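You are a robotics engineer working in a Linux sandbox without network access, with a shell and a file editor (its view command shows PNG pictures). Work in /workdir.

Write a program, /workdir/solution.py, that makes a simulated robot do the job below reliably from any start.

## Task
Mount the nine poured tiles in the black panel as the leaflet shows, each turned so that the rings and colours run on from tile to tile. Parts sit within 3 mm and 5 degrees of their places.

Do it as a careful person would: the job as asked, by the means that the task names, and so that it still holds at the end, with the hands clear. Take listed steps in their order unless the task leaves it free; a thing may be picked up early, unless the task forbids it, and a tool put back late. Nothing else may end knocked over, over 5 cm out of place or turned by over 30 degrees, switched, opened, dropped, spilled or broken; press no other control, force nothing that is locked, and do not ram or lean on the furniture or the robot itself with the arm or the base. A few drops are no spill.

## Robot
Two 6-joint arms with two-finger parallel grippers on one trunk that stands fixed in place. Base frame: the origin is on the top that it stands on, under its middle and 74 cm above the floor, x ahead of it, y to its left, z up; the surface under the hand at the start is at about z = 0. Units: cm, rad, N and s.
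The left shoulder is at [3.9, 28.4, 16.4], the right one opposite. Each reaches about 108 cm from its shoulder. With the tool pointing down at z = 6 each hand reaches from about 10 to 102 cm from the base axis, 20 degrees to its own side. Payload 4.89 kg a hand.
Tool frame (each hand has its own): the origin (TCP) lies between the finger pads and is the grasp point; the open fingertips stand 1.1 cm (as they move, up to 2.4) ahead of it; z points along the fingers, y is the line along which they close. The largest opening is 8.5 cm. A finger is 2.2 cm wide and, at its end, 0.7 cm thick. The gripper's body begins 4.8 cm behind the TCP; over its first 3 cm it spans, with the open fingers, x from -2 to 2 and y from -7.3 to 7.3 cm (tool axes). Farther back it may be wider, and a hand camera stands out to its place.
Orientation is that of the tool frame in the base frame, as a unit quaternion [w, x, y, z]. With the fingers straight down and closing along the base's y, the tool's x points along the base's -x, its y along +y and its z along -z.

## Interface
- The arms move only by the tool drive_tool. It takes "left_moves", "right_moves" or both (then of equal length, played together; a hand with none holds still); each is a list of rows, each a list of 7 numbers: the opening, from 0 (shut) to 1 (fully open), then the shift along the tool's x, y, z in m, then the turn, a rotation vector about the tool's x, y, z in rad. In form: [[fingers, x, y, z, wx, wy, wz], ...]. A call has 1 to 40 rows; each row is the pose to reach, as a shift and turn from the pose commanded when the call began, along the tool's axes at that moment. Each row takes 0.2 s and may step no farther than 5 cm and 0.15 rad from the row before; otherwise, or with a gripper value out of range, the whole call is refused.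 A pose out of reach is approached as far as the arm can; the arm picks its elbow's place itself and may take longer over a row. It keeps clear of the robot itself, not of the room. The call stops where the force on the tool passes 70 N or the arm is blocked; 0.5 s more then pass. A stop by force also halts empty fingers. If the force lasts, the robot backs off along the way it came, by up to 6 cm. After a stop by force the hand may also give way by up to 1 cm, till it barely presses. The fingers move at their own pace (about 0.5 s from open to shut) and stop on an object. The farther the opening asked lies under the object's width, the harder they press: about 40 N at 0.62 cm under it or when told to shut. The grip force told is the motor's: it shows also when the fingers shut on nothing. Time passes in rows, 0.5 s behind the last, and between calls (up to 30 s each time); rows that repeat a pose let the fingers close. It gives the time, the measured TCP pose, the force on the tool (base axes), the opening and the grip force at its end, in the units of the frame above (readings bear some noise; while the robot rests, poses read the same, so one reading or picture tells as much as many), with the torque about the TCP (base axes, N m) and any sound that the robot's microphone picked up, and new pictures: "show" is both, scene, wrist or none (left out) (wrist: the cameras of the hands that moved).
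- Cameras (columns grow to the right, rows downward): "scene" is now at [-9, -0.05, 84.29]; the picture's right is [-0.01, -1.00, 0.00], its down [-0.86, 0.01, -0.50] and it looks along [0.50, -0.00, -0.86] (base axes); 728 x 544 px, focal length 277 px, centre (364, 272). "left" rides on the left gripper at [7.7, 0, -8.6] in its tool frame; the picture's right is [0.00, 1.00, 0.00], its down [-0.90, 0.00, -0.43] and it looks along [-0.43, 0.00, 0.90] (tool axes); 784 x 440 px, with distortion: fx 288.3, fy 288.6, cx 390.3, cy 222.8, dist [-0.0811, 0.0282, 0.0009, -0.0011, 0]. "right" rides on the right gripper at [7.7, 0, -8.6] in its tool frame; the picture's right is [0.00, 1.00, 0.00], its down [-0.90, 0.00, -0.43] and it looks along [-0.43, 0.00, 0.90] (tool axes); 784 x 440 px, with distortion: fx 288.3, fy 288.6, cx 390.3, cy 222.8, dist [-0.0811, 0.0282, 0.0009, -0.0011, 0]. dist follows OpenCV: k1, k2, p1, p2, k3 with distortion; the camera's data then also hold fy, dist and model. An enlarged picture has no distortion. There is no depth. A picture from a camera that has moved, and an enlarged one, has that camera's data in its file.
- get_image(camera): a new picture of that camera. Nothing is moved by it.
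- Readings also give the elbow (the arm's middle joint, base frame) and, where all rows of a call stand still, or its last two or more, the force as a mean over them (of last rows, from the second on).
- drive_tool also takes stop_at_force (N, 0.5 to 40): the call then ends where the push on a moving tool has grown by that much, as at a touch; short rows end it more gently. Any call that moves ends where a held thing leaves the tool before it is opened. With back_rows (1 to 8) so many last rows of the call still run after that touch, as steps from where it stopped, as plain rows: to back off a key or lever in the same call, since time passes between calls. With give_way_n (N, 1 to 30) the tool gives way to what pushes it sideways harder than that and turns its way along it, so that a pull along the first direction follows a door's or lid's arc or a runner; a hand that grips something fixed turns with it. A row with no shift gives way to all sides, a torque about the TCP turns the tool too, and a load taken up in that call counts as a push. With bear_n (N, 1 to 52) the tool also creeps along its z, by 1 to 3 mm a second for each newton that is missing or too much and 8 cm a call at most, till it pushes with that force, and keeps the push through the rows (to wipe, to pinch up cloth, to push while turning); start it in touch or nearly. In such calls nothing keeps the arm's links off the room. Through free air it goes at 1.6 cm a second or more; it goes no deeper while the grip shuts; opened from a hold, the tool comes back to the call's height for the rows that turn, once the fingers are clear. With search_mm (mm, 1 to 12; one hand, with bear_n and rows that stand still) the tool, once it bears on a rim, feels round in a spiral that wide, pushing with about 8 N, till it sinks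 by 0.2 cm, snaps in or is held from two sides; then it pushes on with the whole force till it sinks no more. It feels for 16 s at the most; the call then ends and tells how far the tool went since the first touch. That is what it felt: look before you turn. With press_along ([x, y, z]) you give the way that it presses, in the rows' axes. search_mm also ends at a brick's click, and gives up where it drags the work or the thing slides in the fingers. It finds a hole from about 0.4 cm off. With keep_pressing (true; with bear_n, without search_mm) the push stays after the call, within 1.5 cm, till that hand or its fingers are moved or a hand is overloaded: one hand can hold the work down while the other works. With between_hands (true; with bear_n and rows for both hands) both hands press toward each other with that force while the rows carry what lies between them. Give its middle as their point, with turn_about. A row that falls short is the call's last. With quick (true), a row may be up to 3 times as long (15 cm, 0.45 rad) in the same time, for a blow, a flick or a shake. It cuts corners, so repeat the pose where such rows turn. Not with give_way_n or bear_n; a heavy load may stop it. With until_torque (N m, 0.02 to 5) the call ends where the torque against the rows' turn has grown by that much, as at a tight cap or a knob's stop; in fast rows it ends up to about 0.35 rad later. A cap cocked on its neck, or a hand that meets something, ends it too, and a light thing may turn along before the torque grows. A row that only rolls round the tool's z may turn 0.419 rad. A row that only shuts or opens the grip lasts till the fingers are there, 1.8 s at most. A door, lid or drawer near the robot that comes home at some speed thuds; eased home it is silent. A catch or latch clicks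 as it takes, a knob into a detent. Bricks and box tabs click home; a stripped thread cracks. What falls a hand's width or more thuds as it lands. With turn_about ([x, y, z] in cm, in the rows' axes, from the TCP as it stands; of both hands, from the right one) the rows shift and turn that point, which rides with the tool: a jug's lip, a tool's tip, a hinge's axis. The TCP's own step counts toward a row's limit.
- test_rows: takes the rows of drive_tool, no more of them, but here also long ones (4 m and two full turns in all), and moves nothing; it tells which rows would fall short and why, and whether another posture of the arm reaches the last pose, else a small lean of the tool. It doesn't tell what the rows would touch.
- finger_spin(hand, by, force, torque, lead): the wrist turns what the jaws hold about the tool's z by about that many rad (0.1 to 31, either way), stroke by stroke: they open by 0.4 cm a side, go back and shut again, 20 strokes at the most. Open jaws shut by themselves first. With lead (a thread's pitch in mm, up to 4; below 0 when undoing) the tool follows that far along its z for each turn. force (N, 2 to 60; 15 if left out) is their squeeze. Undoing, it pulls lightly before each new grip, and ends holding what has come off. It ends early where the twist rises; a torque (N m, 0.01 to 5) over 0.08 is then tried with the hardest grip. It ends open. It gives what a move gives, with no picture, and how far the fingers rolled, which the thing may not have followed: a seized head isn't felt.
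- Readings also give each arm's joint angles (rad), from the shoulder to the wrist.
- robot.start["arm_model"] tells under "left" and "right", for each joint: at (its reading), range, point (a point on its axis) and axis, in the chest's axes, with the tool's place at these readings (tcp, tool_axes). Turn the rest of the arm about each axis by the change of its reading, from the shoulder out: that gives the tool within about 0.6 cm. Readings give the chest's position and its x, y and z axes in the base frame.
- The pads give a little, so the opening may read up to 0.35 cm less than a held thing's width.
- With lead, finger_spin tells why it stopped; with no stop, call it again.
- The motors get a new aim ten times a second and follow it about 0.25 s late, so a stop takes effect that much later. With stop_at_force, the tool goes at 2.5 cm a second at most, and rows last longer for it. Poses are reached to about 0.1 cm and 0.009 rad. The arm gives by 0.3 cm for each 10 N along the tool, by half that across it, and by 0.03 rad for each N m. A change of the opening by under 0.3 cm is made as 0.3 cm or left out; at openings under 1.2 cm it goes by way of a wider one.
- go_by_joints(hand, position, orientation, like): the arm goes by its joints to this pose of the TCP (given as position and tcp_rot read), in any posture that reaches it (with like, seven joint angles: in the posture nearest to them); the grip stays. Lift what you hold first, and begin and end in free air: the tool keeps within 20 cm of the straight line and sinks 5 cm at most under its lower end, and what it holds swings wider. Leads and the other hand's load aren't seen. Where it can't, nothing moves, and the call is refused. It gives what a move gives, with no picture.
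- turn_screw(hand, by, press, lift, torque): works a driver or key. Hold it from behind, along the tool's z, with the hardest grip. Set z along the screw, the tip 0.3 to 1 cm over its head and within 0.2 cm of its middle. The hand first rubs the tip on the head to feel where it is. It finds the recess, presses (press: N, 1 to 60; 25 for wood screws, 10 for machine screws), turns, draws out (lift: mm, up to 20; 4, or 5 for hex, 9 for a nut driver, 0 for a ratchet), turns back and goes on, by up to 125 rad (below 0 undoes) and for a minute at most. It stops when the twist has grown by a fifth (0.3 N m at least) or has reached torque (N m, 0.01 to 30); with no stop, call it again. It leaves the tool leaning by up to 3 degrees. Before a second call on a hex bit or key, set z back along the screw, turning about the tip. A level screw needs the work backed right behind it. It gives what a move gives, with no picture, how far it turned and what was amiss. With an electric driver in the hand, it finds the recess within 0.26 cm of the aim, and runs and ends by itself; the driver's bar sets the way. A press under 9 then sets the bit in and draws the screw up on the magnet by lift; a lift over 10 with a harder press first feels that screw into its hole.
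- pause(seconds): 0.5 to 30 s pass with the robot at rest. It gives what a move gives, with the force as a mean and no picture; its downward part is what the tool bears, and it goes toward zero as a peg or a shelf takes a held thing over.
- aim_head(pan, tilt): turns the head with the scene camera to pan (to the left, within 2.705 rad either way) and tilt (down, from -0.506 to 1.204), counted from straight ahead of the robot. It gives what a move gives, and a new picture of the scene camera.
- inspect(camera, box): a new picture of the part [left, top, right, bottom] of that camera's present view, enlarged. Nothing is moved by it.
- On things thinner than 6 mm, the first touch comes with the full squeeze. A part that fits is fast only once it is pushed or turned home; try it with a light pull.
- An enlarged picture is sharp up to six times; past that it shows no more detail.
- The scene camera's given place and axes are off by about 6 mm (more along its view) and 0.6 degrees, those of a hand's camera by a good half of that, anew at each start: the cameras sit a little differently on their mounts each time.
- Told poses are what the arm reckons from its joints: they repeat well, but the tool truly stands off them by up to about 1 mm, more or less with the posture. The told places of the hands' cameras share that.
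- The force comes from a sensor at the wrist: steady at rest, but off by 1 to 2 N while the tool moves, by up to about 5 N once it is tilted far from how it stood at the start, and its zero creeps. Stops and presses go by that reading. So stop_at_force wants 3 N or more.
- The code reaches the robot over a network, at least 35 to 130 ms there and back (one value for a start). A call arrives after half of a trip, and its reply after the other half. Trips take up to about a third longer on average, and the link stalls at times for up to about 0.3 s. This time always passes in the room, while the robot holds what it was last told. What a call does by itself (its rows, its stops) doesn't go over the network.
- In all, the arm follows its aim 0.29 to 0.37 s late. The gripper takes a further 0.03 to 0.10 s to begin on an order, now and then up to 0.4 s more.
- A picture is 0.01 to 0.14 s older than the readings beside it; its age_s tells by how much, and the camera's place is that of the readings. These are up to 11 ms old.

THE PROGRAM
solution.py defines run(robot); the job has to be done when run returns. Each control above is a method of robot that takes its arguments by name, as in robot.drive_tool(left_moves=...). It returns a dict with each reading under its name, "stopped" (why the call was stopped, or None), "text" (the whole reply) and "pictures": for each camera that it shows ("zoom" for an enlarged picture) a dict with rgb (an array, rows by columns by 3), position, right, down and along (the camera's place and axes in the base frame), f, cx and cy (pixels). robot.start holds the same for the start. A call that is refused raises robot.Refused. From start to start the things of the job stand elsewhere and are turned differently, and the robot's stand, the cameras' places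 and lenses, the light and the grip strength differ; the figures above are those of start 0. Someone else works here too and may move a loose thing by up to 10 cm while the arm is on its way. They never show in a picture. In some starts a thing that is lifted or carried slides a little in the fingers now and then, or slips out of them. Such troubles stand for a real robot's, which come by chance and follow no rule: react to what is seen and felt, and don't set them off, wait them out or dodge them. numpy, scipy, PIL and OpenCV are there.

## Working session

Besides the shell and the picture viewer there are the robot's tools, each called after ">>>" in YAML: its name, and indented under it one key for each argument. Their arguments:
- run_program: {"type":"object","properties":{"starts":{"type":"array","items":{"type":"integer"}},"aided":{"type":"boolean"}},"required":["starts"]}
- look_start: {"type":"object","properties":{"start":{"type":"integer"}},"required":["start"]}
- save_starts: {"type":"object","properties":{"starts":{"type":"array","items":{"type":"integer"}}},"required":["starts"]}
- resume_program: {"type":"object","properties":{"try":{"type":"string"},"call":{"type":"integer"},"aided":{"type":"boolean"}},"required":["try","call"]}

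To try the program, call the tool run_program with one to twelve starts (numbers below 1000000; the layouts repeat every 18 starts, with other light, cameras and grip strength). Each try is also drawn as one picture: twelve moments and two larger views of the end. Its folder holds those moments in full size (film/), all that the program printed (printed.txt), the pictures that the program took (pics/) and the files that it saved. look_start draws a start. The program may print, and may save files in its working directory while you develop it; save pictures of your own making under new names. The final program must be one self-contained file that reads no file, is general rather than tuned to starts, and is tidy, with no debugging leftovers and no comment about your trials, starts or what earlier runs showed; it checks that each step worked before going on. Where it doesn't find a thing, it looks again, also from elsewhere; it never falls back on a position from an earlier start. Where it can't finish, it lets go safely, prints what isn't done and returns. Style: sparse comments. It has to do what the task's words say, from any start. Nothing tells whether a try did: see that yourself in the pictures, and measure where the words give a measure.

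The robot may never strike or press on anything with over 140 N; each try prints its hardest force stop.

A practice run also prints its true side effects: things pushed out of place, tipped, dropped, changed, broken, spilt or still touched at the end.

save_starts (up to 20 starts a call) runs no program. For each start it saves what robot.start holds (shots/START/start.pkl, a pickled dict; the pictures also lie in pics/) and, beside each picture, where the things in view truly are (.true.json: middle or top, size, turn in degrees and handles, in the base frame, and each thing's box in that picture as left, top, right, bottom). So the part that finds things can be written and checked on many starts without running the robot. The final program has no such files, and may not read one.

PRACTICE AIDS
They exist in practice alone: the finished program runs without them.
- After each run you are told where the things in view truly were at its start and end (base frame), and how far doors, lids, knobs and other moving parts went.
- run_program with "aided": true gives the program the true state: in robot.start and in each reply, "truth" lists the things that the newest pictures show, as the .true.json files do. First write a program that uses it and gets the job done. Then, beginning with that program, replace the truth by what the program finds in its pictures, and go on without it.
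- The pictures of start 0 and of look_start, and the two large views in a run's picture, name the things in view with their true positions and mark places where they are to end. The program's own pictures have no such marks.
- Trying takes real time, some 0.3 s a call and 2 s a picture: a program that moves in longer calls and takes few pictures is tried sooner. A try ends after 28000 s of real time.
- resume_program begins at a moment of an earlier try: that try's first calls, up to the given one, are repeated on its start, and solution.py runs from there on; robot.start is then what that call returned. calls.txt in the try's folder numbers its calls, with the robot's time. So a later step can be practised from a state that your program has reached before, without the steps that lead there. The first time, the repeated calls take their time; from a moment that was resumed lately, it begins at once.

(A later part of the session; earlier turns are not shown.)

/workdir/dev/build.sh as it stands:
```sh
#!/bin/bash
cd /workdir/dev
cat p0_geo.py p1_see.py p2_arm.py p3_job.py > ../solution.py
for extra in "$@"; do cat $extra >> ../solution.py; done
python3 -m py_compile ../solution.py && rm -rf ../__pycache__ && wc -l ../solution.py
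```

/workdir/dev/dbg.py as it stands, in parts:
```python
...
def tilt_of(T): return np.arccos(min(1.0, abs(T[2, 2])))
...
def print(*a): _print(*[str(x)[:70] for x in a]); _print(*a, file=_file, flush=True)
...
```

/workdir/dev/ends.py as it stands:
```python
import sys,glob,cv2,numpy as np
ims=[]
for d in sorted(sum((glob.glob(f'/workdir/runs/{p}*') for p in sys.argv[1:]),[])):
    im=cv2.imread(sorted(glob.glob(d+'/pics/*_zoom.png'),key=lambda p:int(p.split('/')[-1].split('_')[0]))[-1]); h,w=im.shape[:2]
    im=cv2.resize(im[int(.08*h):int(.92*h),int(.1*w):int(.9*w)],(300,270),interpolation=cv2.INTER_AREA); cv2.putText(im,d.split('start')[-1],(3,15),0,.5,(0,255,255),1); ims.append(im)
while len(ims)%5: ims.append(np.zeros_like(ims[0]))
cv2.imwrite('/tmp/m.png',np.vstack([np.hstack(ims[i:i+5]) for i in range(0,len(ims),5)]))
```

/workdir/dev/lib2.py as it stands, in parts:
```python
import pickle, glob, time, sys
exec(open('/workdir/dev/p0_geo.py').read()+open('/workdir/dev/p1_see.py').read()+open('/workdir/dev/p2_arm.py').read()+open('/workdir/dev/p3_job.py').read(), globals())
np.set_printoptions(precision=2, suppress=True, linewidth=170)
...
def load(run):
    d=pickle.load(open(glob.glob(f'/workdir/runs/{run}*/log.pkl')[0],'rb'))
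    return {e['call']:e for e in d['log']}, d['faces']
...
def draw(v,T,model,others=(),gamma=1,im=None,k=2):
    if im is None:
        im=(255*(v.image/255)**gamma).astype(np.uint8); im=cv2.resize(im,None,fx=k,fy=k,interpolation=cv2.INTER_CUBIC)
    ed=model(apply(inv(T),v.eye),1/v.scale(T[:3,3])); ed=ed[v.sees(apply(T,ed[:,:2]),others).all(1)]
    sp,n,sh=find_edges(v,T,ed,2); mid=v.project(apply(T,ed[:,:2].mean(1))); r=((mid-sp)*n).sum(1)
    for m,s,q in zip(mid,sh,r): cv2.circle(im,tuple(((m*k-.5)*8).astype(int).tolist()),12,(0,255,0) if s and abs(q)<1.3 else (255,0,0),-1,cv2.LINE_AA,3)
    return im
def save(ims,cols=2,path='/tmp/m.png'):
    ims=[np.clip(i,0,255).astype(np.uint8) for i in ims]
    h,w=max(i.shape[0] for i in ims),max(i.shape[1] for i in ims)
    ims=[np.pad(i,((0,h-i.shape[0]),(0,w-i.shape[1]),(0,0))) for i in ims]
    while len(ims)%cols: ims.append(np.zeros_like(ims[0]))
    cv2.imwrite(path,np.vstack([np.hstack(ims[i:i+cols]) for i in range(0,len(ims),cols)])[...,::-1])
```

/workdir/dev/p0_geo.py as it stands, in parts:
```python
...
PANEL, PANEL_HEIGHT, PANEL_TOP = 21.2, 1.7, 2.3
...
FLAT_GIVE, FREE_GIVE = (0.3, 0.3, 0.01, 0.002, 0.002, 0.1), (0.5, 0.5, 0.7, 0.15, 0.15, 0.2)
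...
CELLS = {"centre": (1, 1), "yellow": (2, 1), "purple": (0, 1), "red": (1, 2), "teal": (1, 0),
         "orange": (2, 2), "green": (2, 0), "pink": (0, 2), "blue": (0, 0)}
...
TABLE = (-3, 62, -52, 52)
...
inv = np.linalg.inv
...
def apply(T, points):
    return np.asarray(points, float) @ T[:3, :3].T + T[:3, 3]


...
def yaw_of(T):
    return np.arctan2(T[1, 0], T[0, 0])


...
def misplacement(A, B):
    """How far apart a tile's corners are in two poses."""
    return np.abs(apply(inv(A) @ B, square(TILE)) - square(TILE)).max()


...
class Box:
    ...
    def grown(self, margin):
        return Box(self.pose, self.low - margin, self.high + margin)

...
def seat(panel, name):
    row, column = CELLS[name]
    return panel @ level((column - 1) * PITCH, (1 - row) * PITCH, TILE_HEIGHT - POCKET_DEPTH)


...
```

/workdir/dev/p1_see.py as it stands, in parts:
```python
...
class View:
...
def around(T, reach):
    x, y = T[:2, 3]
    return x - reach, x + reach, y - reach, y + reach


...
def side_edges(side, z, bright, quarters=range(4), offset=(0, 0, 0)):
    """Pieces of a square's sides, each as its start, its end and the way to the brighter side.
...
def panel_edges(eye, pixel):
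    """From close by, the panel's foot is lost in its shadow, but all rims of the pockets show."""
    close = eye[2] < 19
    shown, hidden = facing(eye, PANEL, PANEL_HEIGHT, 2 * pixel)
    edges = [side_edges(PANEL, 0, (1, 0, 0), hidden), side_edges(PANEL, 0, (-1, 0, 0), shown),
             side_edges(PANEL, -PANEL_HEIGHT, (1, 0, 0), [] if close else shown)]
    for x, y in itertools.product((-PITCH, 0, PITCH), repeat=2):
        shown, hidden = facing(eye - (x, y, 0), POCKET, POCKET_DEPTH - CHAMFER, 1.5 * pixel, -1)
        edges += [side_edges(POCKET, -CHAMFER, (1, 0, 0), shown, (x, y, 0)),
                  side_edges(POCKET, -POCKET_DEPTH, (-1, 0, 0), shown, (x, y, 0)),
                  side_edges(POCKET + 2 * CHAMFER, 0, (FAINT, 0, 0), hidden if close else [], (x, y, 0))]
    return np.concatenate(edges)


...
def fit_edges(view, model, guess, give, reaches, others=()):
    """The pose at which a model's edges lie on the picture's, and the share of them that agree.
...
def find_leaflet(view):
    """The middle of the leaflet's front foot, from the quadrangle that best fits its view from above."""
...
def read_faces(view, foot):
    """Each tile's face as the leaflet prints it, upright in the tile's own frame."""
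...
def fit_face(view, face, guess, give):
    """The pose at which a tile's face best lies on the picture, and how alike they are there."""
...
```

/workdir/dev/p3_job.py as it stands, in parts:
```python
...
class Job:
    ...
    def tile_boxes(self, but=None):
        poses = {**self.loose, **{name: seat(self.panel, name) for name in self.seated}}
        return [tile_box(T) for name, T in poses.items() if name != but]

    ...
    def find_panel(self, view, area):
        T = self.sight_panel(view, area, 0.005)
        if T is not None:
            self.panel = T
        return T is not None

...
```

View /tmp/m.png

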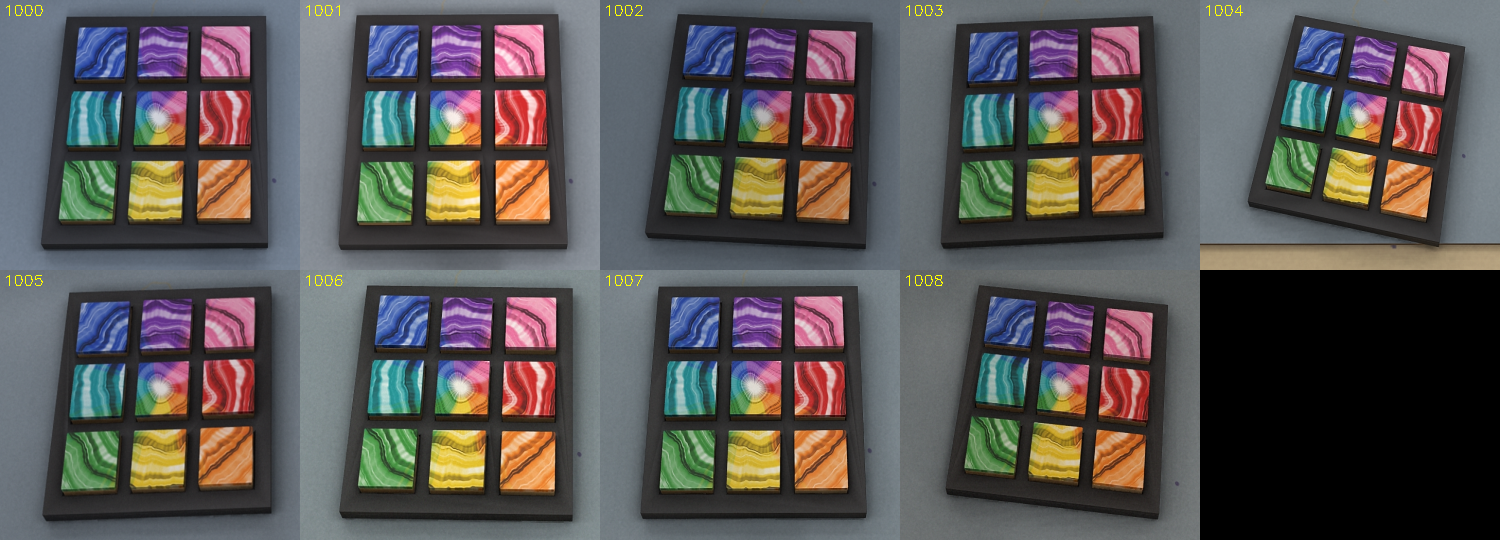

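>>> run_program:
  starts: [1009,1010,1011,1012,1013,1014,1015,1016,1017]

```text
start 1009: the program ran to its end; ended at 534 s after 345 calls; force stops 0; side effects: none; picture: runs/036_start1009/film.png
truly, at the start (base frame, cm): mounting panel middle [27.1, -6.0, 1.5], turned -90.0 degrees; blue poured tile middle [11.5, 1.5, 1.1], turned -28.0 degrees; purple poured tile middle [32.8, -39.3, 1.4], turned -15.0 degrees; pink poured tile middle [26.5, 23.9, 1.4], turned -10.0 degrees; teal poured tile middle [41.5, -27.0, 1.4], turned 40.0 degrees; white poured tile middle [1.9, -16.3, 0.8], turned -11.0 degrees; red poured tile middle [42.2, 11.4, 1.4], turned 155.0 degrees; green poured tile middle [19.4, -24.4, 1.4], turned -65.0 degrees; yellow poured tile middle [28.6, 11.0, 1.4], turned 93.0 degrees; orange poured tile middle [27.8, -24.4, 1.4], turned 8.0 degrees; leaflet middle [57.8, -6.0, 13.3], turned -90.0 degrees; tile work board middle [30.4, -6.0, 0.3], turned -90.0 degrees
truly, at the end (base frame, cm): mounting panel middle [27.1, -6.0, 1.5], turned -90.0 degrees; blue poured tile middle [33.5, 0.4, 2.6], turned -90.0 degrees; purple poured tile middle [33.6, -5.9, 2.6], turned -90.0 degrees; pink poured tile middle [33.5, -12.3, 2.6], turned -89.0 degrees; teal poured tile middle [27.1, 0.5, 2.6], turned -90.0 degrees; white poured tile middle [27.2, -5.9, 2.6], turned -90.0 degrees; red poured tile middle [27.1, -12.4, 2.6], turned -90.0 degrees; green poured tile middle [20.7, 0.4, 2.6], turned -90.0 degrees; yellow poured tile middle [20.8, -5.9, 2.6], turned -90.0 degrees; orange poured tile middle [20.8, -12.3, 2.6], turned -90.0 degrees; teal mailer left front ear middle [-5.1, -81.0, 0.2], turned to -0.0 degrees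 (shut 90.0, open 0.0)
truly, parts that move: teal mailer left lid wing turns from 90 (shut) to 0 (open) degrees: 0 at the start, 0 to 0 on the way, 0 at the end; teal mailer left front ear turns from 90 (shut) to 0 (open) degrees: -0 at the start, -0 to -0 on the way, -0 at the end; teal mailer lid turns from 90 (shut) to 0 (open) degrees: -0 at the start, -0 to -0 on the way, -0 at the end; teal mailer left back ear turns from 90 (shut) to 0 (open) degrees: 0 at the start, 0 to 0 on the way, 0 at the end; teal mailer right lid wing turns from 90 (shut) to 0 (open) degrees: 0 at the start, 0 to 0 on the way, 0 at the end; teal mailer back wall turns from 90 (shut) to 0 (open) degrees: -0 at the start, -0 to -0 on the way, -0 at the end; teal mailer left inner wall turns from 90 (shut) to 0 (open) degrees: 0 at the start, 0 to 0 on the way, 0 at the end
the left arm did not arrive: stopped in row 5 (left hand): the held thing left the tool; the commanded pose is now the measured one
the left arm did not arrive: stopped in row 8 (left hand): the held thing left the tool; the commanded pose is now the measured one
the left arm did not arrive: stopped in row 5 (left hand): the held thing left the tool; the commanded pose is now the measured one
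All nine tiles are mounted.

start 1010: the program ran to its end; ended at 429 s after 261 calls; force stops 0; side effects: none; picture: runs/036_start1010/film.png
truly, at the start (base frame, cm): mounting panel middle [27.1, 4.0, 1.5], turned -90.0 degrees; blue poured tile middle [15.0, 27.3, 1.4], turned 143.0 degrees; purple poured tile middle [36.7, -25.0, 1.4], turned -155.0 degrees; pink poured tile middle [24.0, 28.6, 1.4], turned -66.0 degrees; teal poured tile middle [41.8, -12.6, 1.4], turned 159.0 degrees; white poured tile middle [5.7, -13.1, 0.8], turned -164.0 degrees; red poured tile middle [42.4, 22.8, 1.4], turned 179.0 degrees; green poured tile middle [21.7, -24.7, 1.4], turned 2.0 degrees; yellow poured tile middle [28.6, 21.0, 1.4], turned 93.0 degrees; orange poured tile middle [42.7, 2.3, 1.4], turned 30.0 degrees; leaflet middle [57.8, 4.0, 13.3], turned -90.0 degrees; tile work board middle [30.3, 4.0, 0.3], turned -90.0 degrees
truly, at the end (base frame, cm): mounting panel middle [27.1, 4.0, 1.5], turned -90.0 degrees; blue poured tile middle [33.5, 10.4, 2.6], turned -90.0 degrees; purple poured tile middle [33.5, 4.1, 2.6], turned -90.0 degrees; pink poured tile middle [33.4, -2.4, 2.6], turned -90.0 degrees; teal poured tile middle [27.2, 10.4, 2.6], turned -90.0 degrees; white poured tile middle [27.1, 4.0, 2.6], turned -90.0 degrees; red poured tile middle [27.1, -2.4, 2.6], turned -90.0 degrees; green poured tile middle [20.8, 10.4, 2.6], turned -90.0 degrees; yellow poured tile middle [20.7, 4.1, 2.6], turned -90.0 degrees; orange poured tile middle [20.7, -2.4, 2.6], turned -90.0 degrees; teal mailer front wall middle [-5.3, -82.0, 0.2], turned to 0.0 degrees (shut 90.0, open 0.0); teal mailer left front ear middle [-5.2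, -71.0, 0.2], turned to -0.0 degrees (shut 90.0, open 0.0)
truly, parts that move: teal mailer lid turns from 90 (shut) to 0 (open) degrees: -0 at the start, -0 to -0 on the way, -0 at the end; teal mailer right lid wing turns from 90 (shut) to 0 (open) degrees: 0 at the start, 0 to 0 on the way, 0 at the end; teal mailer front wall turns from 90 (shut) to 0 (open) degrees: 0 at the start, 0 to 0 on the way, 0 at the end; teal mailer left front ear turns from 90 (shut) to 0 (open) degrees: -0 at the start, -0 to -0 on the way, -0 at the end; teal mailer left inner wall turns from 90 (shut) to 0 (open) degrees: 0 at the start, 0 to 0 on the way, 0 at the end; teal mailer tuck flap turns from 90 (shut) to 0 (open) degrees: -0 at the start, -0 to -0 on the way, -0 at the end; teal mailer back wall turns from 90 (shut) to 0 (open) degrees: -0 at the start, -0 to -0 on the way, -0 at the end; teal mailer right back ear turns from 90 (shut) to 0 (open) degrees: 0 at the start, 0 to 0 on the way, 0 at the end
the left arm did not arrive: stopped in row 4 (left hand): the held thing left the tool; the commanded pose is now the measured one
the left arm did not arrive: stopped in row 16 (left hand): the held thing left the tool; the commanded pose is now the measured one
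All nine tiles are mounted.

start 1011: the program ran to its end; ended at 422 s after 261 calls; force stops 0; side effects: none; picture: runs/036_start1011/film.png
truly, at the start (base frame, cm): mounting panel middle [32.1, -1.0, 1.5], turned -90.0 degrees; blue poured tile middle [16.3, 12.9, 1.1], turned -93.0 degrees; purple poured tile middle [49.0, -8.6, 1.4], turned -8.0 degrees; pink poured tile middle [35.5, 31.3, 1.4], turned -161.0 degrees; teal poured tile middle [47.3, 2.5, 1.4], turned -165.0 degrees; white poured tile middle [24.3, -22.5, 1.4], turned -84.0 degrees; red poured tile middle [42.0, 20.3, 1.4], turned 14.0 degrees; green poured tile middle [27.9, -31.8, 1.4], turned -11.0 degrees; yellow poured tile middle [31.7, 20.5, 1.4], turned 168.0 degrees; orange poured tile middle [37.7, -23.1, 1.4], turned -115.0 degrees; leaflet middle [62.8, -1.0, 13.3], turned -90.0 degrees; tile work board middle [35.3, -1.0, 0.3], turned -90.0 degrees
truly, at the end (base frame, cm): mounting panel middle [32.1, -1.0, 1.5], turned -90.0 degrees; blue poured tile middle [38.4, 5.3, 2.6], turned -90.0 degrees; purple poured tile middle [38.4, -1.0, 2.6], turned -90.0 degrees; pink poured tile middle [38.5, -7.4, 2.6], turned -90.0 degrees; teal poured tile middle [32.1, 5.3, 2.6], turned -90.0 degrees; white poured tile middle [32.1, -1.0, 2.6], turned -91.0 degrees; red poured tile middle [32.1, -7.3, 2.6], turned -91.0 degrees; green poured tile middle [25.7, 5.4, 2.6], turned -90.0 degrees; yellow poured tile middle [25.6, -1.0, 2.6], turned -90.0 degrees; orange poured tile middle [25.6, -7.4, 2.6], turned -90.0 degrees
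truly, parts that move: teal mailer tuck flap turns from 90 (shut) to 0 (open) degrees: -0 at the start, -0 to -0 on the way, -0 at the end; teal mailer left lid wing turns from 90 (shut) to 0 (open) degrees: 0 at the start, 0 to 0 on the way, 0 at the end; teal mailer lid turns from 90 (shut) to 0 (open) degrees: -0 at the start, -0 to -0 on the way, -0 at the end; teal mailer left back ear turns from 90 (shut) to 0 (open) degrees: 0 at the start, 0 to 0 on the way, 0 at the end; teal mailer right lid wing turns from 90 (shut) to 0 (open) degrees: 0 at the start, 0 to 0 on the way, 0 at the end; teal mailer left inner wall turns from 90 (shut) to 0 (open) degrees: 0 at the start, 0 to 0 on the way, 0 at the end; teal mailer left wall top turns from 90 (shut) to 0 (open) degrees: 0 at the start, 0 to 0 on the way, 0 at the end
the centre tile is not where it was
the left arm did not arrive: stopped in row 7 (left hand): the held thing left the tool; the commanded pose is now the measured one
the left arm did not arrive: stopped in row 14 (left hand): the held thing left the tool; the commanded pose is now the measured one
the left arm did not arrive: stopped in row 5 (left hand): the held thing left the tool; the commanded pose is now the measured one
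All nine tiles are mounted.

start 1012: the program ran to its end; ended at 448 s after 270 calls; force stops 0; side effects: none; picture: runs/036_start1012/film.png
truly, at the start (base frame, cm): mounting panel middle [35.1, -1.8, 1.5], turned -9.0 degrees; blue poured tile middle [11.4, 11.2, 0.8], turned -26.0 degrees; purple poured tile middle [33.3, -30.8, 1.4], turned -93.0 degrees; pink poured tile middle [37.0, 30.2, 1.4], turned 72.0 degrees; teal poured tile middle [40.3, -21.3, 1.4], turned 169.0 degrees; white poured tile middle [15.0, -15.5, 1.1], turned 157.0 degrees; red poured tile middle [41.1, 18.6, 1.4], turned 139.0 degrees; green poured tile middle [17.9, -30.3, 1.4], turned -2.0 degrees; yellow poured tile middle [33.0, 17.8, 1.4], turned 84.0 degrees; orange poured tile middle [32.4, -18.4, 1.4], turned -86.0 degrees; leaflet middle [63.1, -0.9, 13.3], turned -89.0 degrees; tile work board middle [33.7, -1.3, 0.3], turned -88.0 degrees
truly, at the end (base frame, cm): mounting panel middle [35.1, -1.8, 1.5], turned -9.0 degrees; blue poured tile middle [42.5, 3.4, 2.6], turned -99.0 degrees; purple poured tile middle [41.4, -2.8, 2.6], turned -100.0 degrees; pink poured tile middle [40.4, -9.1, 2.6], turned -99.0 degrees; teal poured tile middle [36.1, 4.5, 2.6], turned -99.0 degrees; white poured tile middle [35.1, -1.7, 2.6], turned -99.0 degrees; red poured tile middle [34.1, -8.1, 2.6], turned -99.0 degrees; green poured tile middle [29.8, 5.6, 2.6], turned -99.0 degrees; yellow poured tile middle [28.9, -0.7, 2.6], turned -99.0 degrees; orange poured tile middle [27.8, -7.0, 2.6], turned -99.0 degrees
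truly, parts that move: teal mailer lid turns from 90 (shut) to 0 (open) degrees: -0 at the start, -0 to -0 on the way, -0 at the end; teal mailer left lid wing turns from 90 (shut) to 0 (open) degrees: 0 at the start, 0 to 0 on the way, 0 at the end; teal mailer right lid wing turns from 90 (shut) to 0 (open) degrees: 0 at the start, 0 to 0 on the way, 0 at the end; teal mailer back wall turns from 90 (shut) to 0 (open) degrees: -0 at the start, -0 to -0 on the way, -0 at the end; teal mailer left back ear turns from 90 (shut) to 0 (open) degrees: 0 at the start, 0 to 0 on the way, 0 at the end; teal mailer tuck flap turns from 90 (shut) to 0 (open) degrees: -0 at the start, -0 to -0 on the way, -0 at the end; teal mailer left outer wall turns from 90 (shut) to 0 (open) degrees: -0 at the start, -0 to -0 on the way, -0 at the end; teal mailer left inner wall turns from 90 (shut) to 0 (open) degrees: 0 at the start, 0 to 0 on the way, 0 at the end
the left arm did not arrive: stopped in row 4 (left hand): the held thing left the tool; the commanded pose is now the measured one
the left arm did not arrive: stopped in row 5 (left hand): the held thing left the tool; the commanded pose is now the measured one
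All nine tiles are mounted.

start 1013: the program ran to its end; ended at 506 s after 288 calls; force stops 0; side effects: none; picture: runs/036_start1013/film.png
truly, at the start (base frame, cm): mounting panel middle [32.0, 9.0, 1.5], turned -90.0 degrees; blue poured tile middle [25.4, 32.4, 1.4], turned -3.0 degrees; purple poured tile middle [36.5, -22.3, 1.4], turned -25.0 degrees; pink poured tile middle [36.4, 36.8, 1.4], turned 69.0 degrees; teal poured tile middle [47.7, 13.1, 1.4], turned -86.0 degrees; white poured tile middle [19.0, -7.0, 1.4], turned 116.0 degrees; red poured tile middle [41.4, 28.2, 1.4], turned -163.0 degrees; green poured tile middle [21.7, -15.2, 1.4], turned -74.0 degrees; yellow poured tile middle [27.9, 24.6, 1.4], turned 34.0 degrees; orange poured tile middle [41.2, -10.9, 1.4], turned -137.0 degrees; leaflet middle [63.1, 7.9, 13.3], turned -89.0 degrees; tile work board middle [35.3, 9.0, 0.3], turned -90.0 degrees
truly, at the end (base frame, cm): mounting panel middle [32.1, 9.0, 1.5], turned -90.0 degrees; blue poured tile middle [38.4, 15.4, 2.6], turned -90.0 degrees; purple poured tile middle [38.5, 9.0, 2.6], turned -90.0 degrees; pink poured tile middle [38.5, 2.6, 2.6], turned -90.0 degrees; teal poured tile middle [32.1, 15.4, 2.6], turned -90.0 degrees; white poured tile middle [32.1, 9.0, 2.6], turned -90.0 degrees; red poured tile middle [32.0, 2.5, 2.6], turned -90.0 degrees; green poured tile middle [25.7, 15.4, 2.6], turned -90.0 degrees; yellow poured tile middle [25.7, 9.0, 2.6], turned -90.0 degrees; orange poured tile middle [25.7, 2.5, 2.6], turned -90.0 degrees
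truly, parts that move: teal mailer lid turns from 90 (shut) to 0 (open) degrees: -0 at the start, -0 to -0 on the way, -0 at the end; teal mailer right lid wing turns from 90 (shut) to 0 (open) degrees: 0 at the start, 0 to 0 on the way, 0 at the end; teal mailer tuck flap turns from 90 (shut) to 0 (open) degrees: -0 at the start, -0 to -0 on the way, -0 at the end; teal mailer right back ear turns from 90 (shut) to 0 (open) degrees: 0 at the start, 0 to 0 on the way, 0 at the end; teal mailer back wall turns from 90 (shut) to 0 (open) degrees: -0 at the start, -0 to -0 on the way, -0 at the end; teal mailer left lid wing turns from 90 (shut) to 0 (open) degrees: 0 at the start, 0 to 0 on the way, 0 at the end; teal mailer left inner wall turns from 90 (shut) to 0 (open) degrees: 0 at the start, 0 to 0 on the way, 0 at the end
the left arm did not arrive: stopped in row 6 (left hand): the held thing left the tool; the commanded pose is now the measured one
the left arm did not arrive: stopped in row 6 (left hand): the held thing left the tool; the commanded pose is now the measured one
the left arm did not arrive: stopped in row 12 (left hand): the held thing left the tool; the commanded pose is now the measured one
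All nine tiles are mounted.

start 1014: the program ran to its end; ended at 454 s after 300 calls; force stops 0; side effects: none; picture: runs/036_start1014/film.png
truly, at the start (base frame, cm): mounting panel middle [30.2, -3.4, 1.5], turned -88.0 degrees; blue poured tile middle [23.2, 24.1, 1.4], turned 96.0 degrees; purple poured tile middle [42.5, -30.6, 1.4], turned 85.0 degrees; pink poured tile middle [33.3, 30.9, 1.4], turned -175.0 degrees; teal poured tile middle [45.7, -5.2, 1.4], turned -123.0 degrees; white poured tile middle [9.2, -12.7, 0.8], turned -55.0 degrees; red poured tile middle [44.7, 18.4, 1.4], turned -127.0 degrees; green poured tile middle [27.0, -37.9, 1.4], turned -24.0 degrees; yellow poured tile middle [31.1, 13.7, 1.4], turned 95.0 degrees; orange poured tile middle [32.3, -20.3, 1.4], turned -86.0 degrees; leaflet middle [62.8, -1.0, 13.3], turned -90.0 degrees; tile work board middle [33.4, -3.2, 0.3], turned -88.0 degrees
truly, at the end (base frame, cm): mounting panel middle [30.2, -3.4, 1.5], turned -88.0 degrees; blue poured tile middle [36.4, 3.2, 2.6], turned -88.0 degrees; purple poured tile middle [36.5, -3.1, 2.6], turned -88.0 degrees; pink poured tile middle [36.8, -9.5, 2.6], turned -88.0 degrees; teal poured tile middle [29.9, 3.0, 2.6], turned -88.0 degrees; white poured tile middle [30.3, -3.4, 2.6], turned -88.0 degrees; red poured tile middle [30.4, -9.8, 2.6], turned -88.0 degrees; green poured tile middle [23.6, 2.8, 2.6], turned -88.0 degrees; yellow poured tile middle [23.9, -3.6, 2.6], turned -88.0 degrees; orange poured tile middle [24.0, -9.9, 2.6], turned -88.0 degrees
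truly, parts that move: teal mailer back wall turns from 90 (shut) to 0 (open) degrees: -0 at the start, -0 to -0 on the way, -0 at the end; teal mailer tuck flap turns from 90 (shut) to 0 (open) degrees: -0 at the start, -0 to -0 on the way, -0 at the end; teal mailer lid turns from 90 (shut) to 0 (open) degrees: -0 at the start, -0 to -0 on the way, -0 at the end; teal mailer right lid wing turns from 90 (shut) to 0 (open) degrees: 0 at the start, 0 to 0 on the way, 0 at the end; teal mailer right back ear turns from 90 (shut) to 0 (open) degrees: 0 at the start, 0 to 0 on the way, 0 at the end; teal mailer left inner wall turns from 90 (shut) to 0 (open) degrees: 0 at the start, 0 to 0 on the way, 0 at the end; teal mailer left wall top turns from 90 (shut) to 0 (open) degrees: 0 at the start, 0 to 0 on the way, 0 at the end; teal mailer left outer wall turns from 90 (shut) to 0 (open) degrees: -0 at the start, -0 to -0 on the way, -0 at the end
the right arm did not arrive: stopped in row 5 (right hand): the held thing left the tool; the commanded pose is now the measured one
All nine tiles are mounted.

start 1015: the program ran to its end; ended at 445 s after 249 calls; force stops 0; side effects: none; picture: runs/036_start1015/film.png
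truly, at the start (base frame, cm): mounting panel middle [30.8, 1.6, 1.5], turned -92.0 degrees; blue poured tile middle [19.7, 28.6, 1.4], turned 166.0 degrees; purple poured tile middle [40.0, -29.3, 1.4], turned -143.0 degrees; pink poured tile middle [37.6, 32.6, 1.4], turned 43.0 degrees; teal poured tile middle [38.9, -14.0, 1.4], turned -87.0 degrees; white poured tile middle [14.5, -12.5, 1.1], turned 120.0 degrees; red poured tile middle [44.1, 18.0, 1.4], turned -89.0 degrees; green poured tile middle [20.4, -24.0, 1.4], turned 131.0 degrees; yellow poured tile middle [26.7, 17.6, 1.4], turned 7.0 degrees; orange poured tile middle [31.8, -15.4, 1.4], turned -90.0 degrees; leaflet middle [62.8, -1.0, 13.3], turned -90.0 degrees; tile work board middle [34.0, 1.5, 0.3], turned -92.0 degrees
truly, at the end (base frame, cm): mounting panel middle [30.8, 1.6, 1.5], turned -92.0 degrees; blue poured tile middle [37.4, 7.9, 2.6], turned -92.0 degrees; purple poured tile middle [37.2, 1.5, 2.6], turned -92.0 degrees; pink poured tile middle [37.1, -5.0, 2.6], turned -91.0 degrees; teal poured tile middle [31.0, 8.0, 2.6], turned -92.0 degrees; white poured tile middle [30.8, 1.6, 2.6], turned -91.0 degrees; red poured tile middle [30.7, -4.8, 2.6], turned -91.0 degrees; green poured tile middle [24.6, 8.1, 2.6], turned -92.0 degrees; yellow poured tile middle [24.4, 1.8, 2.6], turned -92.0 degrees; orange poured tile middle [24.3, -4.6, 2.6], turned -92.0 degrees
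truly, parts that move: teal mailer tuck flap turns from 90 (shut) to 0 (open) degrees: -0 at the start, -0 to -0 on the way, -0 at the end; teal mailer left lid wing turns from 90 (shut) to 0 (open) degrees: 0 at the start, 0 to 0 on the way, 0 at the end; teal mailer lid turns from 90 (shut) to 0 (open) degrees: -0 at the start, -0 to -0 on the way, -0 at the end; teal mailer left back ear turns from 90 (shut) to 0 (open) degrees: 0 at the start, 0 to 0 on the way, 0 at the end; teal mailer right lid wing turns from 90 (shut) to 0 (open) degrees: 0 at the start, 0 to 0 on the way, 0 at the end; teal mailer back wall turns from 90 (shut) to 0 (open) degrees: -0 at the start, -0 to -0 on the way, -0 at the end; teal mailer right back ear turns from 90 (shut) to 0 (open) degrees: 0 at the start, 0 to 0 on the way, 0 at the end
All nine tiles are mounted.

start 1016: the program ran to its end; ended at 439 s after 277 calls; force stops 0; side effects: none; picture: runs/036_start1016/film.png
truly, at the start (base frame, cm): mounting panel middle [32.1, 14.0, 1.5], turned -90.0 degrees; purple poured tile middle [29.1, -19.6, 1.4], turned 8.0 degrees; pink poured tile middle [30.0, 38.3, 1.4], turned -80.0 degrees; teal poured tile middle [47.7, 1.5, 1.4], turned 67.0 degrees; white poured tile middle [12.7, 27.2, 0.8], turned -6.0 degrees; red poured tile middle [46.5, 31.5, 1.4], turned 137.0 degrees; green poured tile middle [15.9, 4.8, 1.1], turned -48.0 degrees; yellow poured tile middle [33.6, 31.0, 1.4], turned 93.0 degrees; orange poured tile middle [33.6, -3.0, 1.4], turned -88.0 degrees; leaflet middle [62.8, 14.0, 13.3], turned -90.0 degrees; tile work board middle [35.3, 14.0, 0.3], turned -90.0 degrees
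truly, at the end (base frame, cm): mounting panel middle [32.1, 14.0, 1.5], turned -90.0 degrees; blue poured tile middle [38.5, 20.3, 2.6], turned -90.0 degrees; purple poured tile middle [38.4, 14.0, 2.6], turned -90.0 degrees; pink poured tile middle [38.5, 7.6, 2.6], turned -90.0 degrees; teal poured tile middle [32.1, 20.4, 2.6], turned -90.0 degrees; white poured tile middle [32.0, 14.0, 2.6], turned -90.0 degrees; red poured tile middle [32.1, 7.5, 2.6], turned -90.0 degrees; green poured tile middle [25.7, 20.5, 2.6], turned -90.0 degrees; yellow poured tile middle [25.7, 14.0, 2.6], turned -90.0 degrees; orange poured tile middle [25.7, 7.6, 2.6], turned -90.0 degrees
truly, parts that move: teal mailer tuck flap turns from 90 (shut) to 0 (open) degrees: -0 at the start, -0 to -0 on the way, -0 at the end; teal mailer lid turns from 90 (shut) to 0 (open) degrees: -0 at the start, -0 to -0 on the way, -0 at the end; teal mailer left lid wing turns from 90 (shut) to 0 (open) degrees: 0 at the start, 0 to 0 on the way, 0 at the end; teal mailer right lid wing turns from 90 (shut) to 0 (open) degrees: 0 at the start, 0 to 0 on the way, 0 at the end; teal mailer right back ear turns from 90 (shut) to 0 (open) degrees: 0 at the start, 0 to 0 on the way, 0 at the end; teal mailer back wall turns from 90 (shut) to 0 (open) degrees: -0 at the start, -0 to -0 on the way, -0 at the end; teal mailer right outer wall turns from 90 (shut) to 0 (open) degrees: -0 at the start, -0 to -0 on the way, -0 at the end
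the red tile is in its place already
Not mounted: red

start 1017: the program ran to its end; ended at 410 s after 247 calls; force stops 0; side effects: none; picture: runs/036_start1017/film.png
truly, at the start (base frame, cm): mounting panel middle [31.8, 4.7, 1.5], turned -90.0 degrees; blue poured tile middle [20.7, 31.2, 1.4], turned -14.0 degrees; purple poured tile middle [40.5, -22.3, 1.4], turned 63.0 degrees; pink poured tile middle [39.9, 30.4, 1.4], turned -34.0 degrees; teal poured tile middle [45.9, -13.9, 1.4], turned -71.0 degrees; white poured tile middle [16.3, 9.6, 1.1], turned 59.0 degrees; red poured tile middle [31.0, 19.5, 1.4], turned -96.0 degrees; green poured tile middle [27.7, -23.7, 1.4], turned 44.0 degrees; yellow poured tile middle [46.7, 12.8, 1.4], turned -96.0 degrees; orange poured tile middle [28.3, -11.0, 1.4], turned -132.0 degrees; leaflet middle [62.8, 4.0, 13.3], turned -90.0 degrees; tile work board middle [35.1, 4.7, 0.3], turned -90.0 degrees
truly, at the end (base frame, cm): mounting panel middle [31.8, 4.7, 1.5], turned -90.0 degrees; blue poured tile middle [38.2, 11.1, 2.6], turned -90.0 degrees; purple poured tile middle [38.2, 4.6, 2.6], turned -90.0 degrees; pink poured tile middle [38.1, -1.8, 2.6], turned -90.0 degrees; teal poured tile middle [31.9, 11.0, 2.6], turned -90.0 degrees; white poured tile middle [31.9, 4.7, 2.6], turned -90.0 degrees; red poured tile middle [31.9, -1.8, 2.6], turned -90.0 degrees; green poured tile middle [25.5, 11.2, 2.6], turned -90.0 degrees; yellow poured tile middle [25.5, 4.7, 2.6], turned -90.0 degrees; orange poured tile middle [25.5, -1.7, 2.6], turned -90.0 degrees
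truly, parts that move: teal mailer back wall turns from 90 (shut) to 0 (open) degrees: -0 at the start, -0 to -0 on the way, -0 at the end; teal mailer left inner wall turns from 90 (shut) to 0 (open) degrees: 0 at the start, 0 to 0 on the way, 0 at the end; teal mailer tuck flap turns from 90 (shut) to 0 (open) degrees: -0 at the start, -0 to -0 on the way, -0 at the end; teal mailer lid turns from 90 (shut) to 0 (open) degrees: -0 at the start, -0 to -0 on the way, -0 at the end; teal mailer left lid wing turns from 90 (shut) to 0 (open) degrees: 0 at the start, 0 to 0 on the way, 0 at the end; teal mailer right back ear turns from 90 (shut) to 0 (open) degrees: 0 at the start, 0 to 0 on the way, 0 at the end
the left arm did not arrive: stopped in row 16 (left hand): the held thing left the tool; the commanded pose is now the measured one
All nine tiles are mounted.
```

```bash
cd /workdir/runs; python3 ../dev/ends.py 036
```

```text
(no output)
```

View /tmp/m.png

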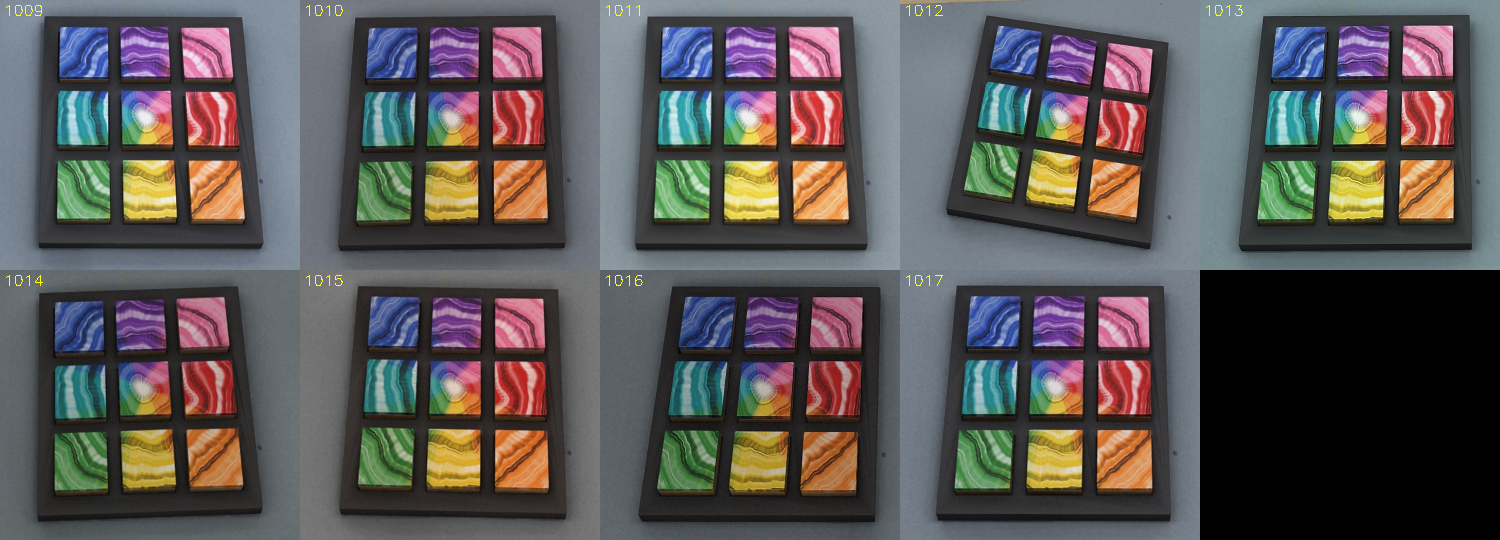

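```bash
cd /workdir/dev; ls ../runs/036_start1016/pics | sort -n | head -8 | tr '\n' ' '; ls ../runs/036_start1016/pics | sort -n | tail -6| tr '\n' ' '; cat $(ls ../runs/036_start1016/pics/*zoom.json | sort -n | head -1) | head -c 500; echo
cat > t48.py <<'EOF'
from lib2 import *
import json,os,re
def pic(p):
    d=json.load(open(p[:-3]+'json')); d['rgb']=cv2.imread(p)[...,::-1]; return d
def ends(run):
    Z=sorted(glob.glob(run+'/pics/*_zoom.png'),key=lambda p:int(os.path.basename(p).split('_')[0]))
    foot=find_leaflet(View(pic(Z[0]))); faces=read_faces(View(pic(Z[1])),foot)
    j=Job.__new__(Job); j.faces=faces; j.loose={}; j.seated=set(); j.panel=None
    j.find_panel(View(pic(Z[0])),TABLE); j.seated=set(CELLS)
    j.find_panel(View(pic(Z[-2])),TABLE); v=View(pic(Z[-1])); ok=j.find_panel(v,around(j.panel,2))
    return j,v,ok
if __name__=='__main__':
  for run in sorted(glob.glob('/workdir/runs/03[56]_*')):
    try: j,v,ok=ends(run)
    except Exception as e: print(run,e); continue
    out=[]; out2=[]
    for n in CELLS:
        w=seat(j.panel,n); T,l=fit_face(v,j.faces[n],w,FLAT_GIVE); out.append((misplacement(w,T),l))
        U,a=fit_edges(v,tile_edges,T,(0.1,0.1,0.04,0.006,0.006,0.02),(0.15,0.08,0.05),j.tile_boxes(but=n)); out2.append((misplacement(w,U),a))
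    o=np.array(out); o2=np.array(out2); print(run[-4:],ok,'face',o[:,0],'%.2f'%o[:,1].min(),'edges %.2f %.2f'%(o2[:,0].max(),o2[:,1].min()))
EOF
python3 t48.py
```

```text
000_left.json 000_left.png 000_right.json 000_right.png 000_scene.json 000_scene.png 007_scene.json 007_scene.png 312_zoom.json 312_zoom.png 313_scene.json 313_scene.png 314_zoom.json 314_zoom.png {"position": [-8.71, -0.0, 84.59], "right": [-0.0004, -1.0, 0.0], "down": [-0.8414, 0.0004, -0.5403], "along": [0.5403, -0.0002, -0.8414], "f": 540.5, "cx": 350.2, "cy": 148.2, "age_s": 0.104}
1000 True face [0.06 0.04 0.08 0.04 0.08 0.05 0.06 0.05 0.03] 0.97 edges 0.08 0.79
1001 True face [0.07 0.03 0.02 0.04 0.04 0.07 0.09 0.03 0.05] 0.97 edges 0.08 0.80
1002 True face [0.07 0.02 0.03 0.06 0.07 0.04 0.07 0.08 0.04] 0.97 edges 0.07 0.77
1003 True face [0.05 0.05 0.05 0.06 0.09 0.06 0.06 0.06 0.07] 0.97 edges 0.09 0.88
1004 True face [0.04 0.05 0.05 0.07 0.1  0.08 0.09 0.03 0.07] 0.97 edges 0.09 0.84
1005 True face [0.13 0.18 0.09 0.29 0.11 0.21 0.13 0.25 0.04] 0.97 edges 0.26 0.73
1006 True face [0.06 0.05 0.07 0.05 0.06 0.06 0.07 0.07 0.06] 0.97 edges 0.07 0.82
1007 True face [0.04 0.05 0.04 0.05 0.04 0.08 0.07 0.09 0.07] 0.97 edges 0.08 0.75
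1008 True face [0.07 0.06 0.06 0.04 0.06 0.05 0.07 0.04 0.09] 0.97 edges 0.08 0.83
1009 True face [0.06 0.05 0.08 0.05 0.04 0.05 0.07 0.02 0.04] 0.97 edges 0.08 0.75
1010 True face [0.02 0.06 0.05 0.05 0.07 0.07 0.06 0.06 0.04] 0.97 edges 0.07 0.68
1011 True face [0.07 0.04 0.05 0.08 0.08 0.04 0.05 0.03 0.08] 0.95 edges 0.08 0.84
1012 True face [0.09 0.06 0.05 0.05 0.07 0.08 0.08 0.05 0.07] 0.97 edges 0.09 0.88
1013 True face [0.05 0.02 0.03 0.08 0.05 0.06 0.02 0.03 0.06] 0.97 edges 0.08 0.89
1014 True face [0.06 0.07 0.04 0.05 0.06 0.06 0.05 0.03 0.04] 0.97 edges 0.07 0.68
1015 True face [0.05 0.02 0.03 0.07 0.04 0.03 0.06 0.08 0.06] 0.97 edges 0.06 0.71
1016 True face [0.21 0.2  0.16 0.39 0.09 0.31 0.11 0.31 0.15] 0.96 edges 0.36 0.75
1017 True face [0.05 0.05 0.02 0.08 0.07 0.03 0.04 0.08 0.05] 0.97 edges 0.08 0.80
```

```bash
cd /workdir/dev; cat > t49.py <<'EOF'
from t48 import *
j,v,ok=ends('/workdir/runs/036_start1016'); print(j.panel[:3,3],np.degrees(yaw_of(j.panel)),np.degrees(tilt_of(j.panel)),apply(inv(j.panel),v.eye))
for n in CELLS:
    w=seat(j.panel,n); T,l=fit_face(v,j.faces[n],w,FLAT_GIVE); print(n,(inv(w)@T)[:3,3],end='; ')
im=draw(v,j.panel,panel_edges,[b.grown(.2) for b in j.tile_boxes()],gamma=.55,k=1.5); save([im],1)
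EOF
python3 t49.py
```

```text
[32.63 15.79  0.47] -90.27911240554963 0.5929043470386778 [ 16.12 -40.4   84.51]
centre [ 0.19  0.01 -0.  ]; yellow [ 0.19  0.03 -0.  ]; purple [ 0.15  0.04 -0.  ]; red [ 0.38  0.11 -0.  ]; teal [ 0.07  0.09 -0.  ]; orange [ 0.31  0.   -0.  ]; green [ 0.02  0.1  -0.  ]; pink [ 0.28  0.07 -0.  ]; blue [ 0.15  0.07 -0.  ]; 
```

View /tmp/m.png

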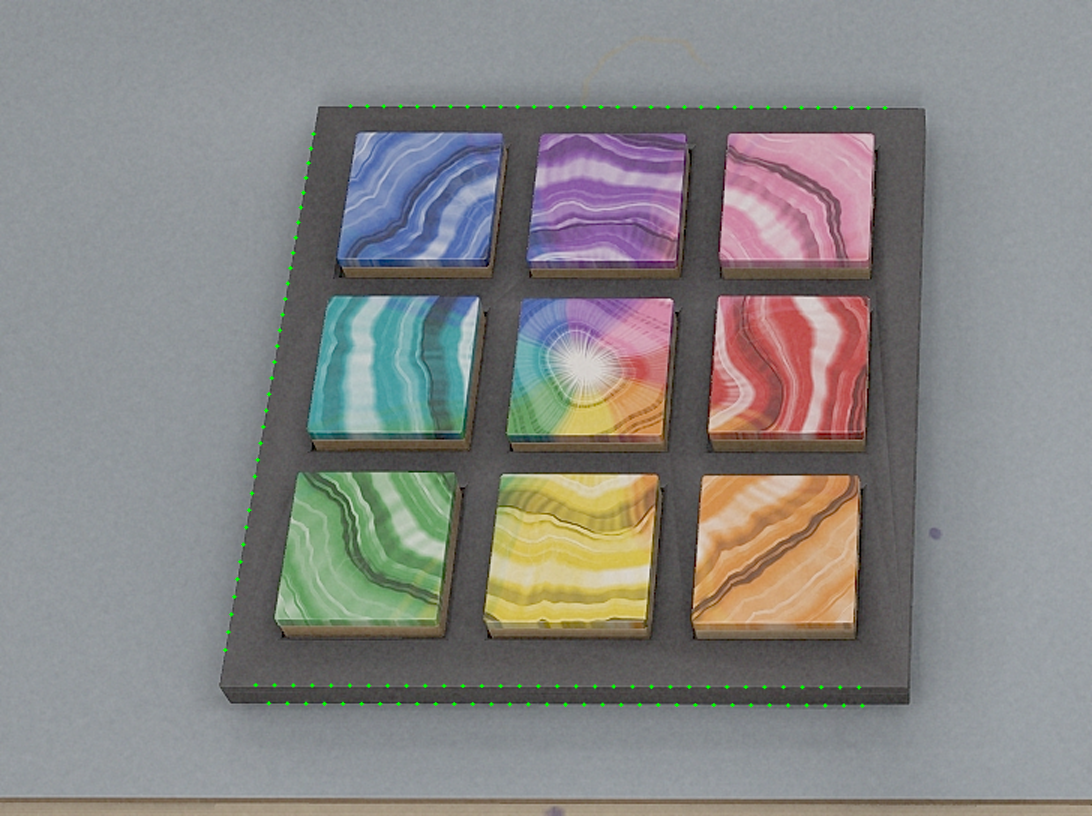

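```bash
cd /workdir/dev; python3 - <<'EOF'
s=open('p1_see.py').read()
a="side_edges(PANEL, -PANEL_HEIGHT, (1, 0, 0), [] if close else shown)]"
assert s.count(a)==1
s=s.replace(a,"side_edges(PANEL, -PANEL_HEIGHT, (1, 0, 0), [] if close else np.setdiff1d(range(4), hidden))]")
open('p1_see.py','w').write(s)
EOF
python3 t48.py | cut -c1-75
```

```text
1000 True face [0.06 0.04 0.08 0.04 0.08 0.05 0.06 0.05 0.03] 0.97 edges 0.
1001 True face [0.07 0.03 0.02 0.04 0.04 0.07 0.09 0.03 0.05] 0.97 edges 0.
1002 True face [0.07 0.02 0.03 0.06 0.07 0.04 0.07 0.08 0.04] 0.97 edges 0.
1003 True face [0.05 0.05 0.05 0.06 0.09 0.06 0.06 0.06 0.07] 0.97 edges 0.
1004 True face [0.04 0.05 0.05 0.07 0.1  0.08 0.09 0.03 0.07] 0.97 edges 0.
1005 True face [0.03 0.05 0.04 0.09 0.06 0.06 0.07 0.07 0.07] 0.97 edges 0.
1006 True face [0.06 0.05 0.07 0.05 0.06 0.06 0.07 0.07 0.06] 0.97 edges 0.
1007 True face [0.04 0.05 0.04 0.05 0.04 0.08 0.07 0.09 0.07] 0.97 edges 0.
1008 True face [0.07 0.06 0.06 0.04 0.06 0.05 0.07 0.04 0.09] 0.97 edges 0.
1009 True face [0.06 0.05 0.08 0.05 0.04 0.05 0.07 0.02 0.04] 0.97 edges 0.
1010 True face [0.02 0.06 0.05 0.05 0.07 0.07 0.06 0.06 0.04] 0.97 edges 0.
1011 True face [0.07 0.04 0.05 0.08 0.08 0.04 0.05 0.03 0.08] 0.95 edges 0.
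1012 True face [0.09 0.06 0.05 0.05 0.07 0.08 0.08 0.05 0.07] 0.97 edges 0.
1013 True face [0.05 0.02 0.03 0.08 0.05 0.06 0.02 0.03 0.06] 0.97 edges 0.
1014 True face [0.06 0.07 0.04 0.05 0.06 0.06 0.05 0.03 0.04] 0.97 edges 0.
1015 True face [0.05 0.02 0.03 0.07 0.04 0.03 0.06 0.08 0.06] 0.97 edges 0.
1016 True face [0.05 0.01 0.02 0.1  0.04 0.04 0.08 0.04 0.07] 0.96 edges 0.
1017 True face [0.05 0.05 0.02 0.08 0.07 0.03 0.04 0.08 0.05] 0.97 edges 0.
```

```bash
cd /workdir/dev; ./build.sh; cp ../solution.py final_v3.py; awk 'length>120' ../solution.py | wc -l; diff final_v2.py final_v3.py | wc -l
```

```text
1339 ../solution.py
0
4
```

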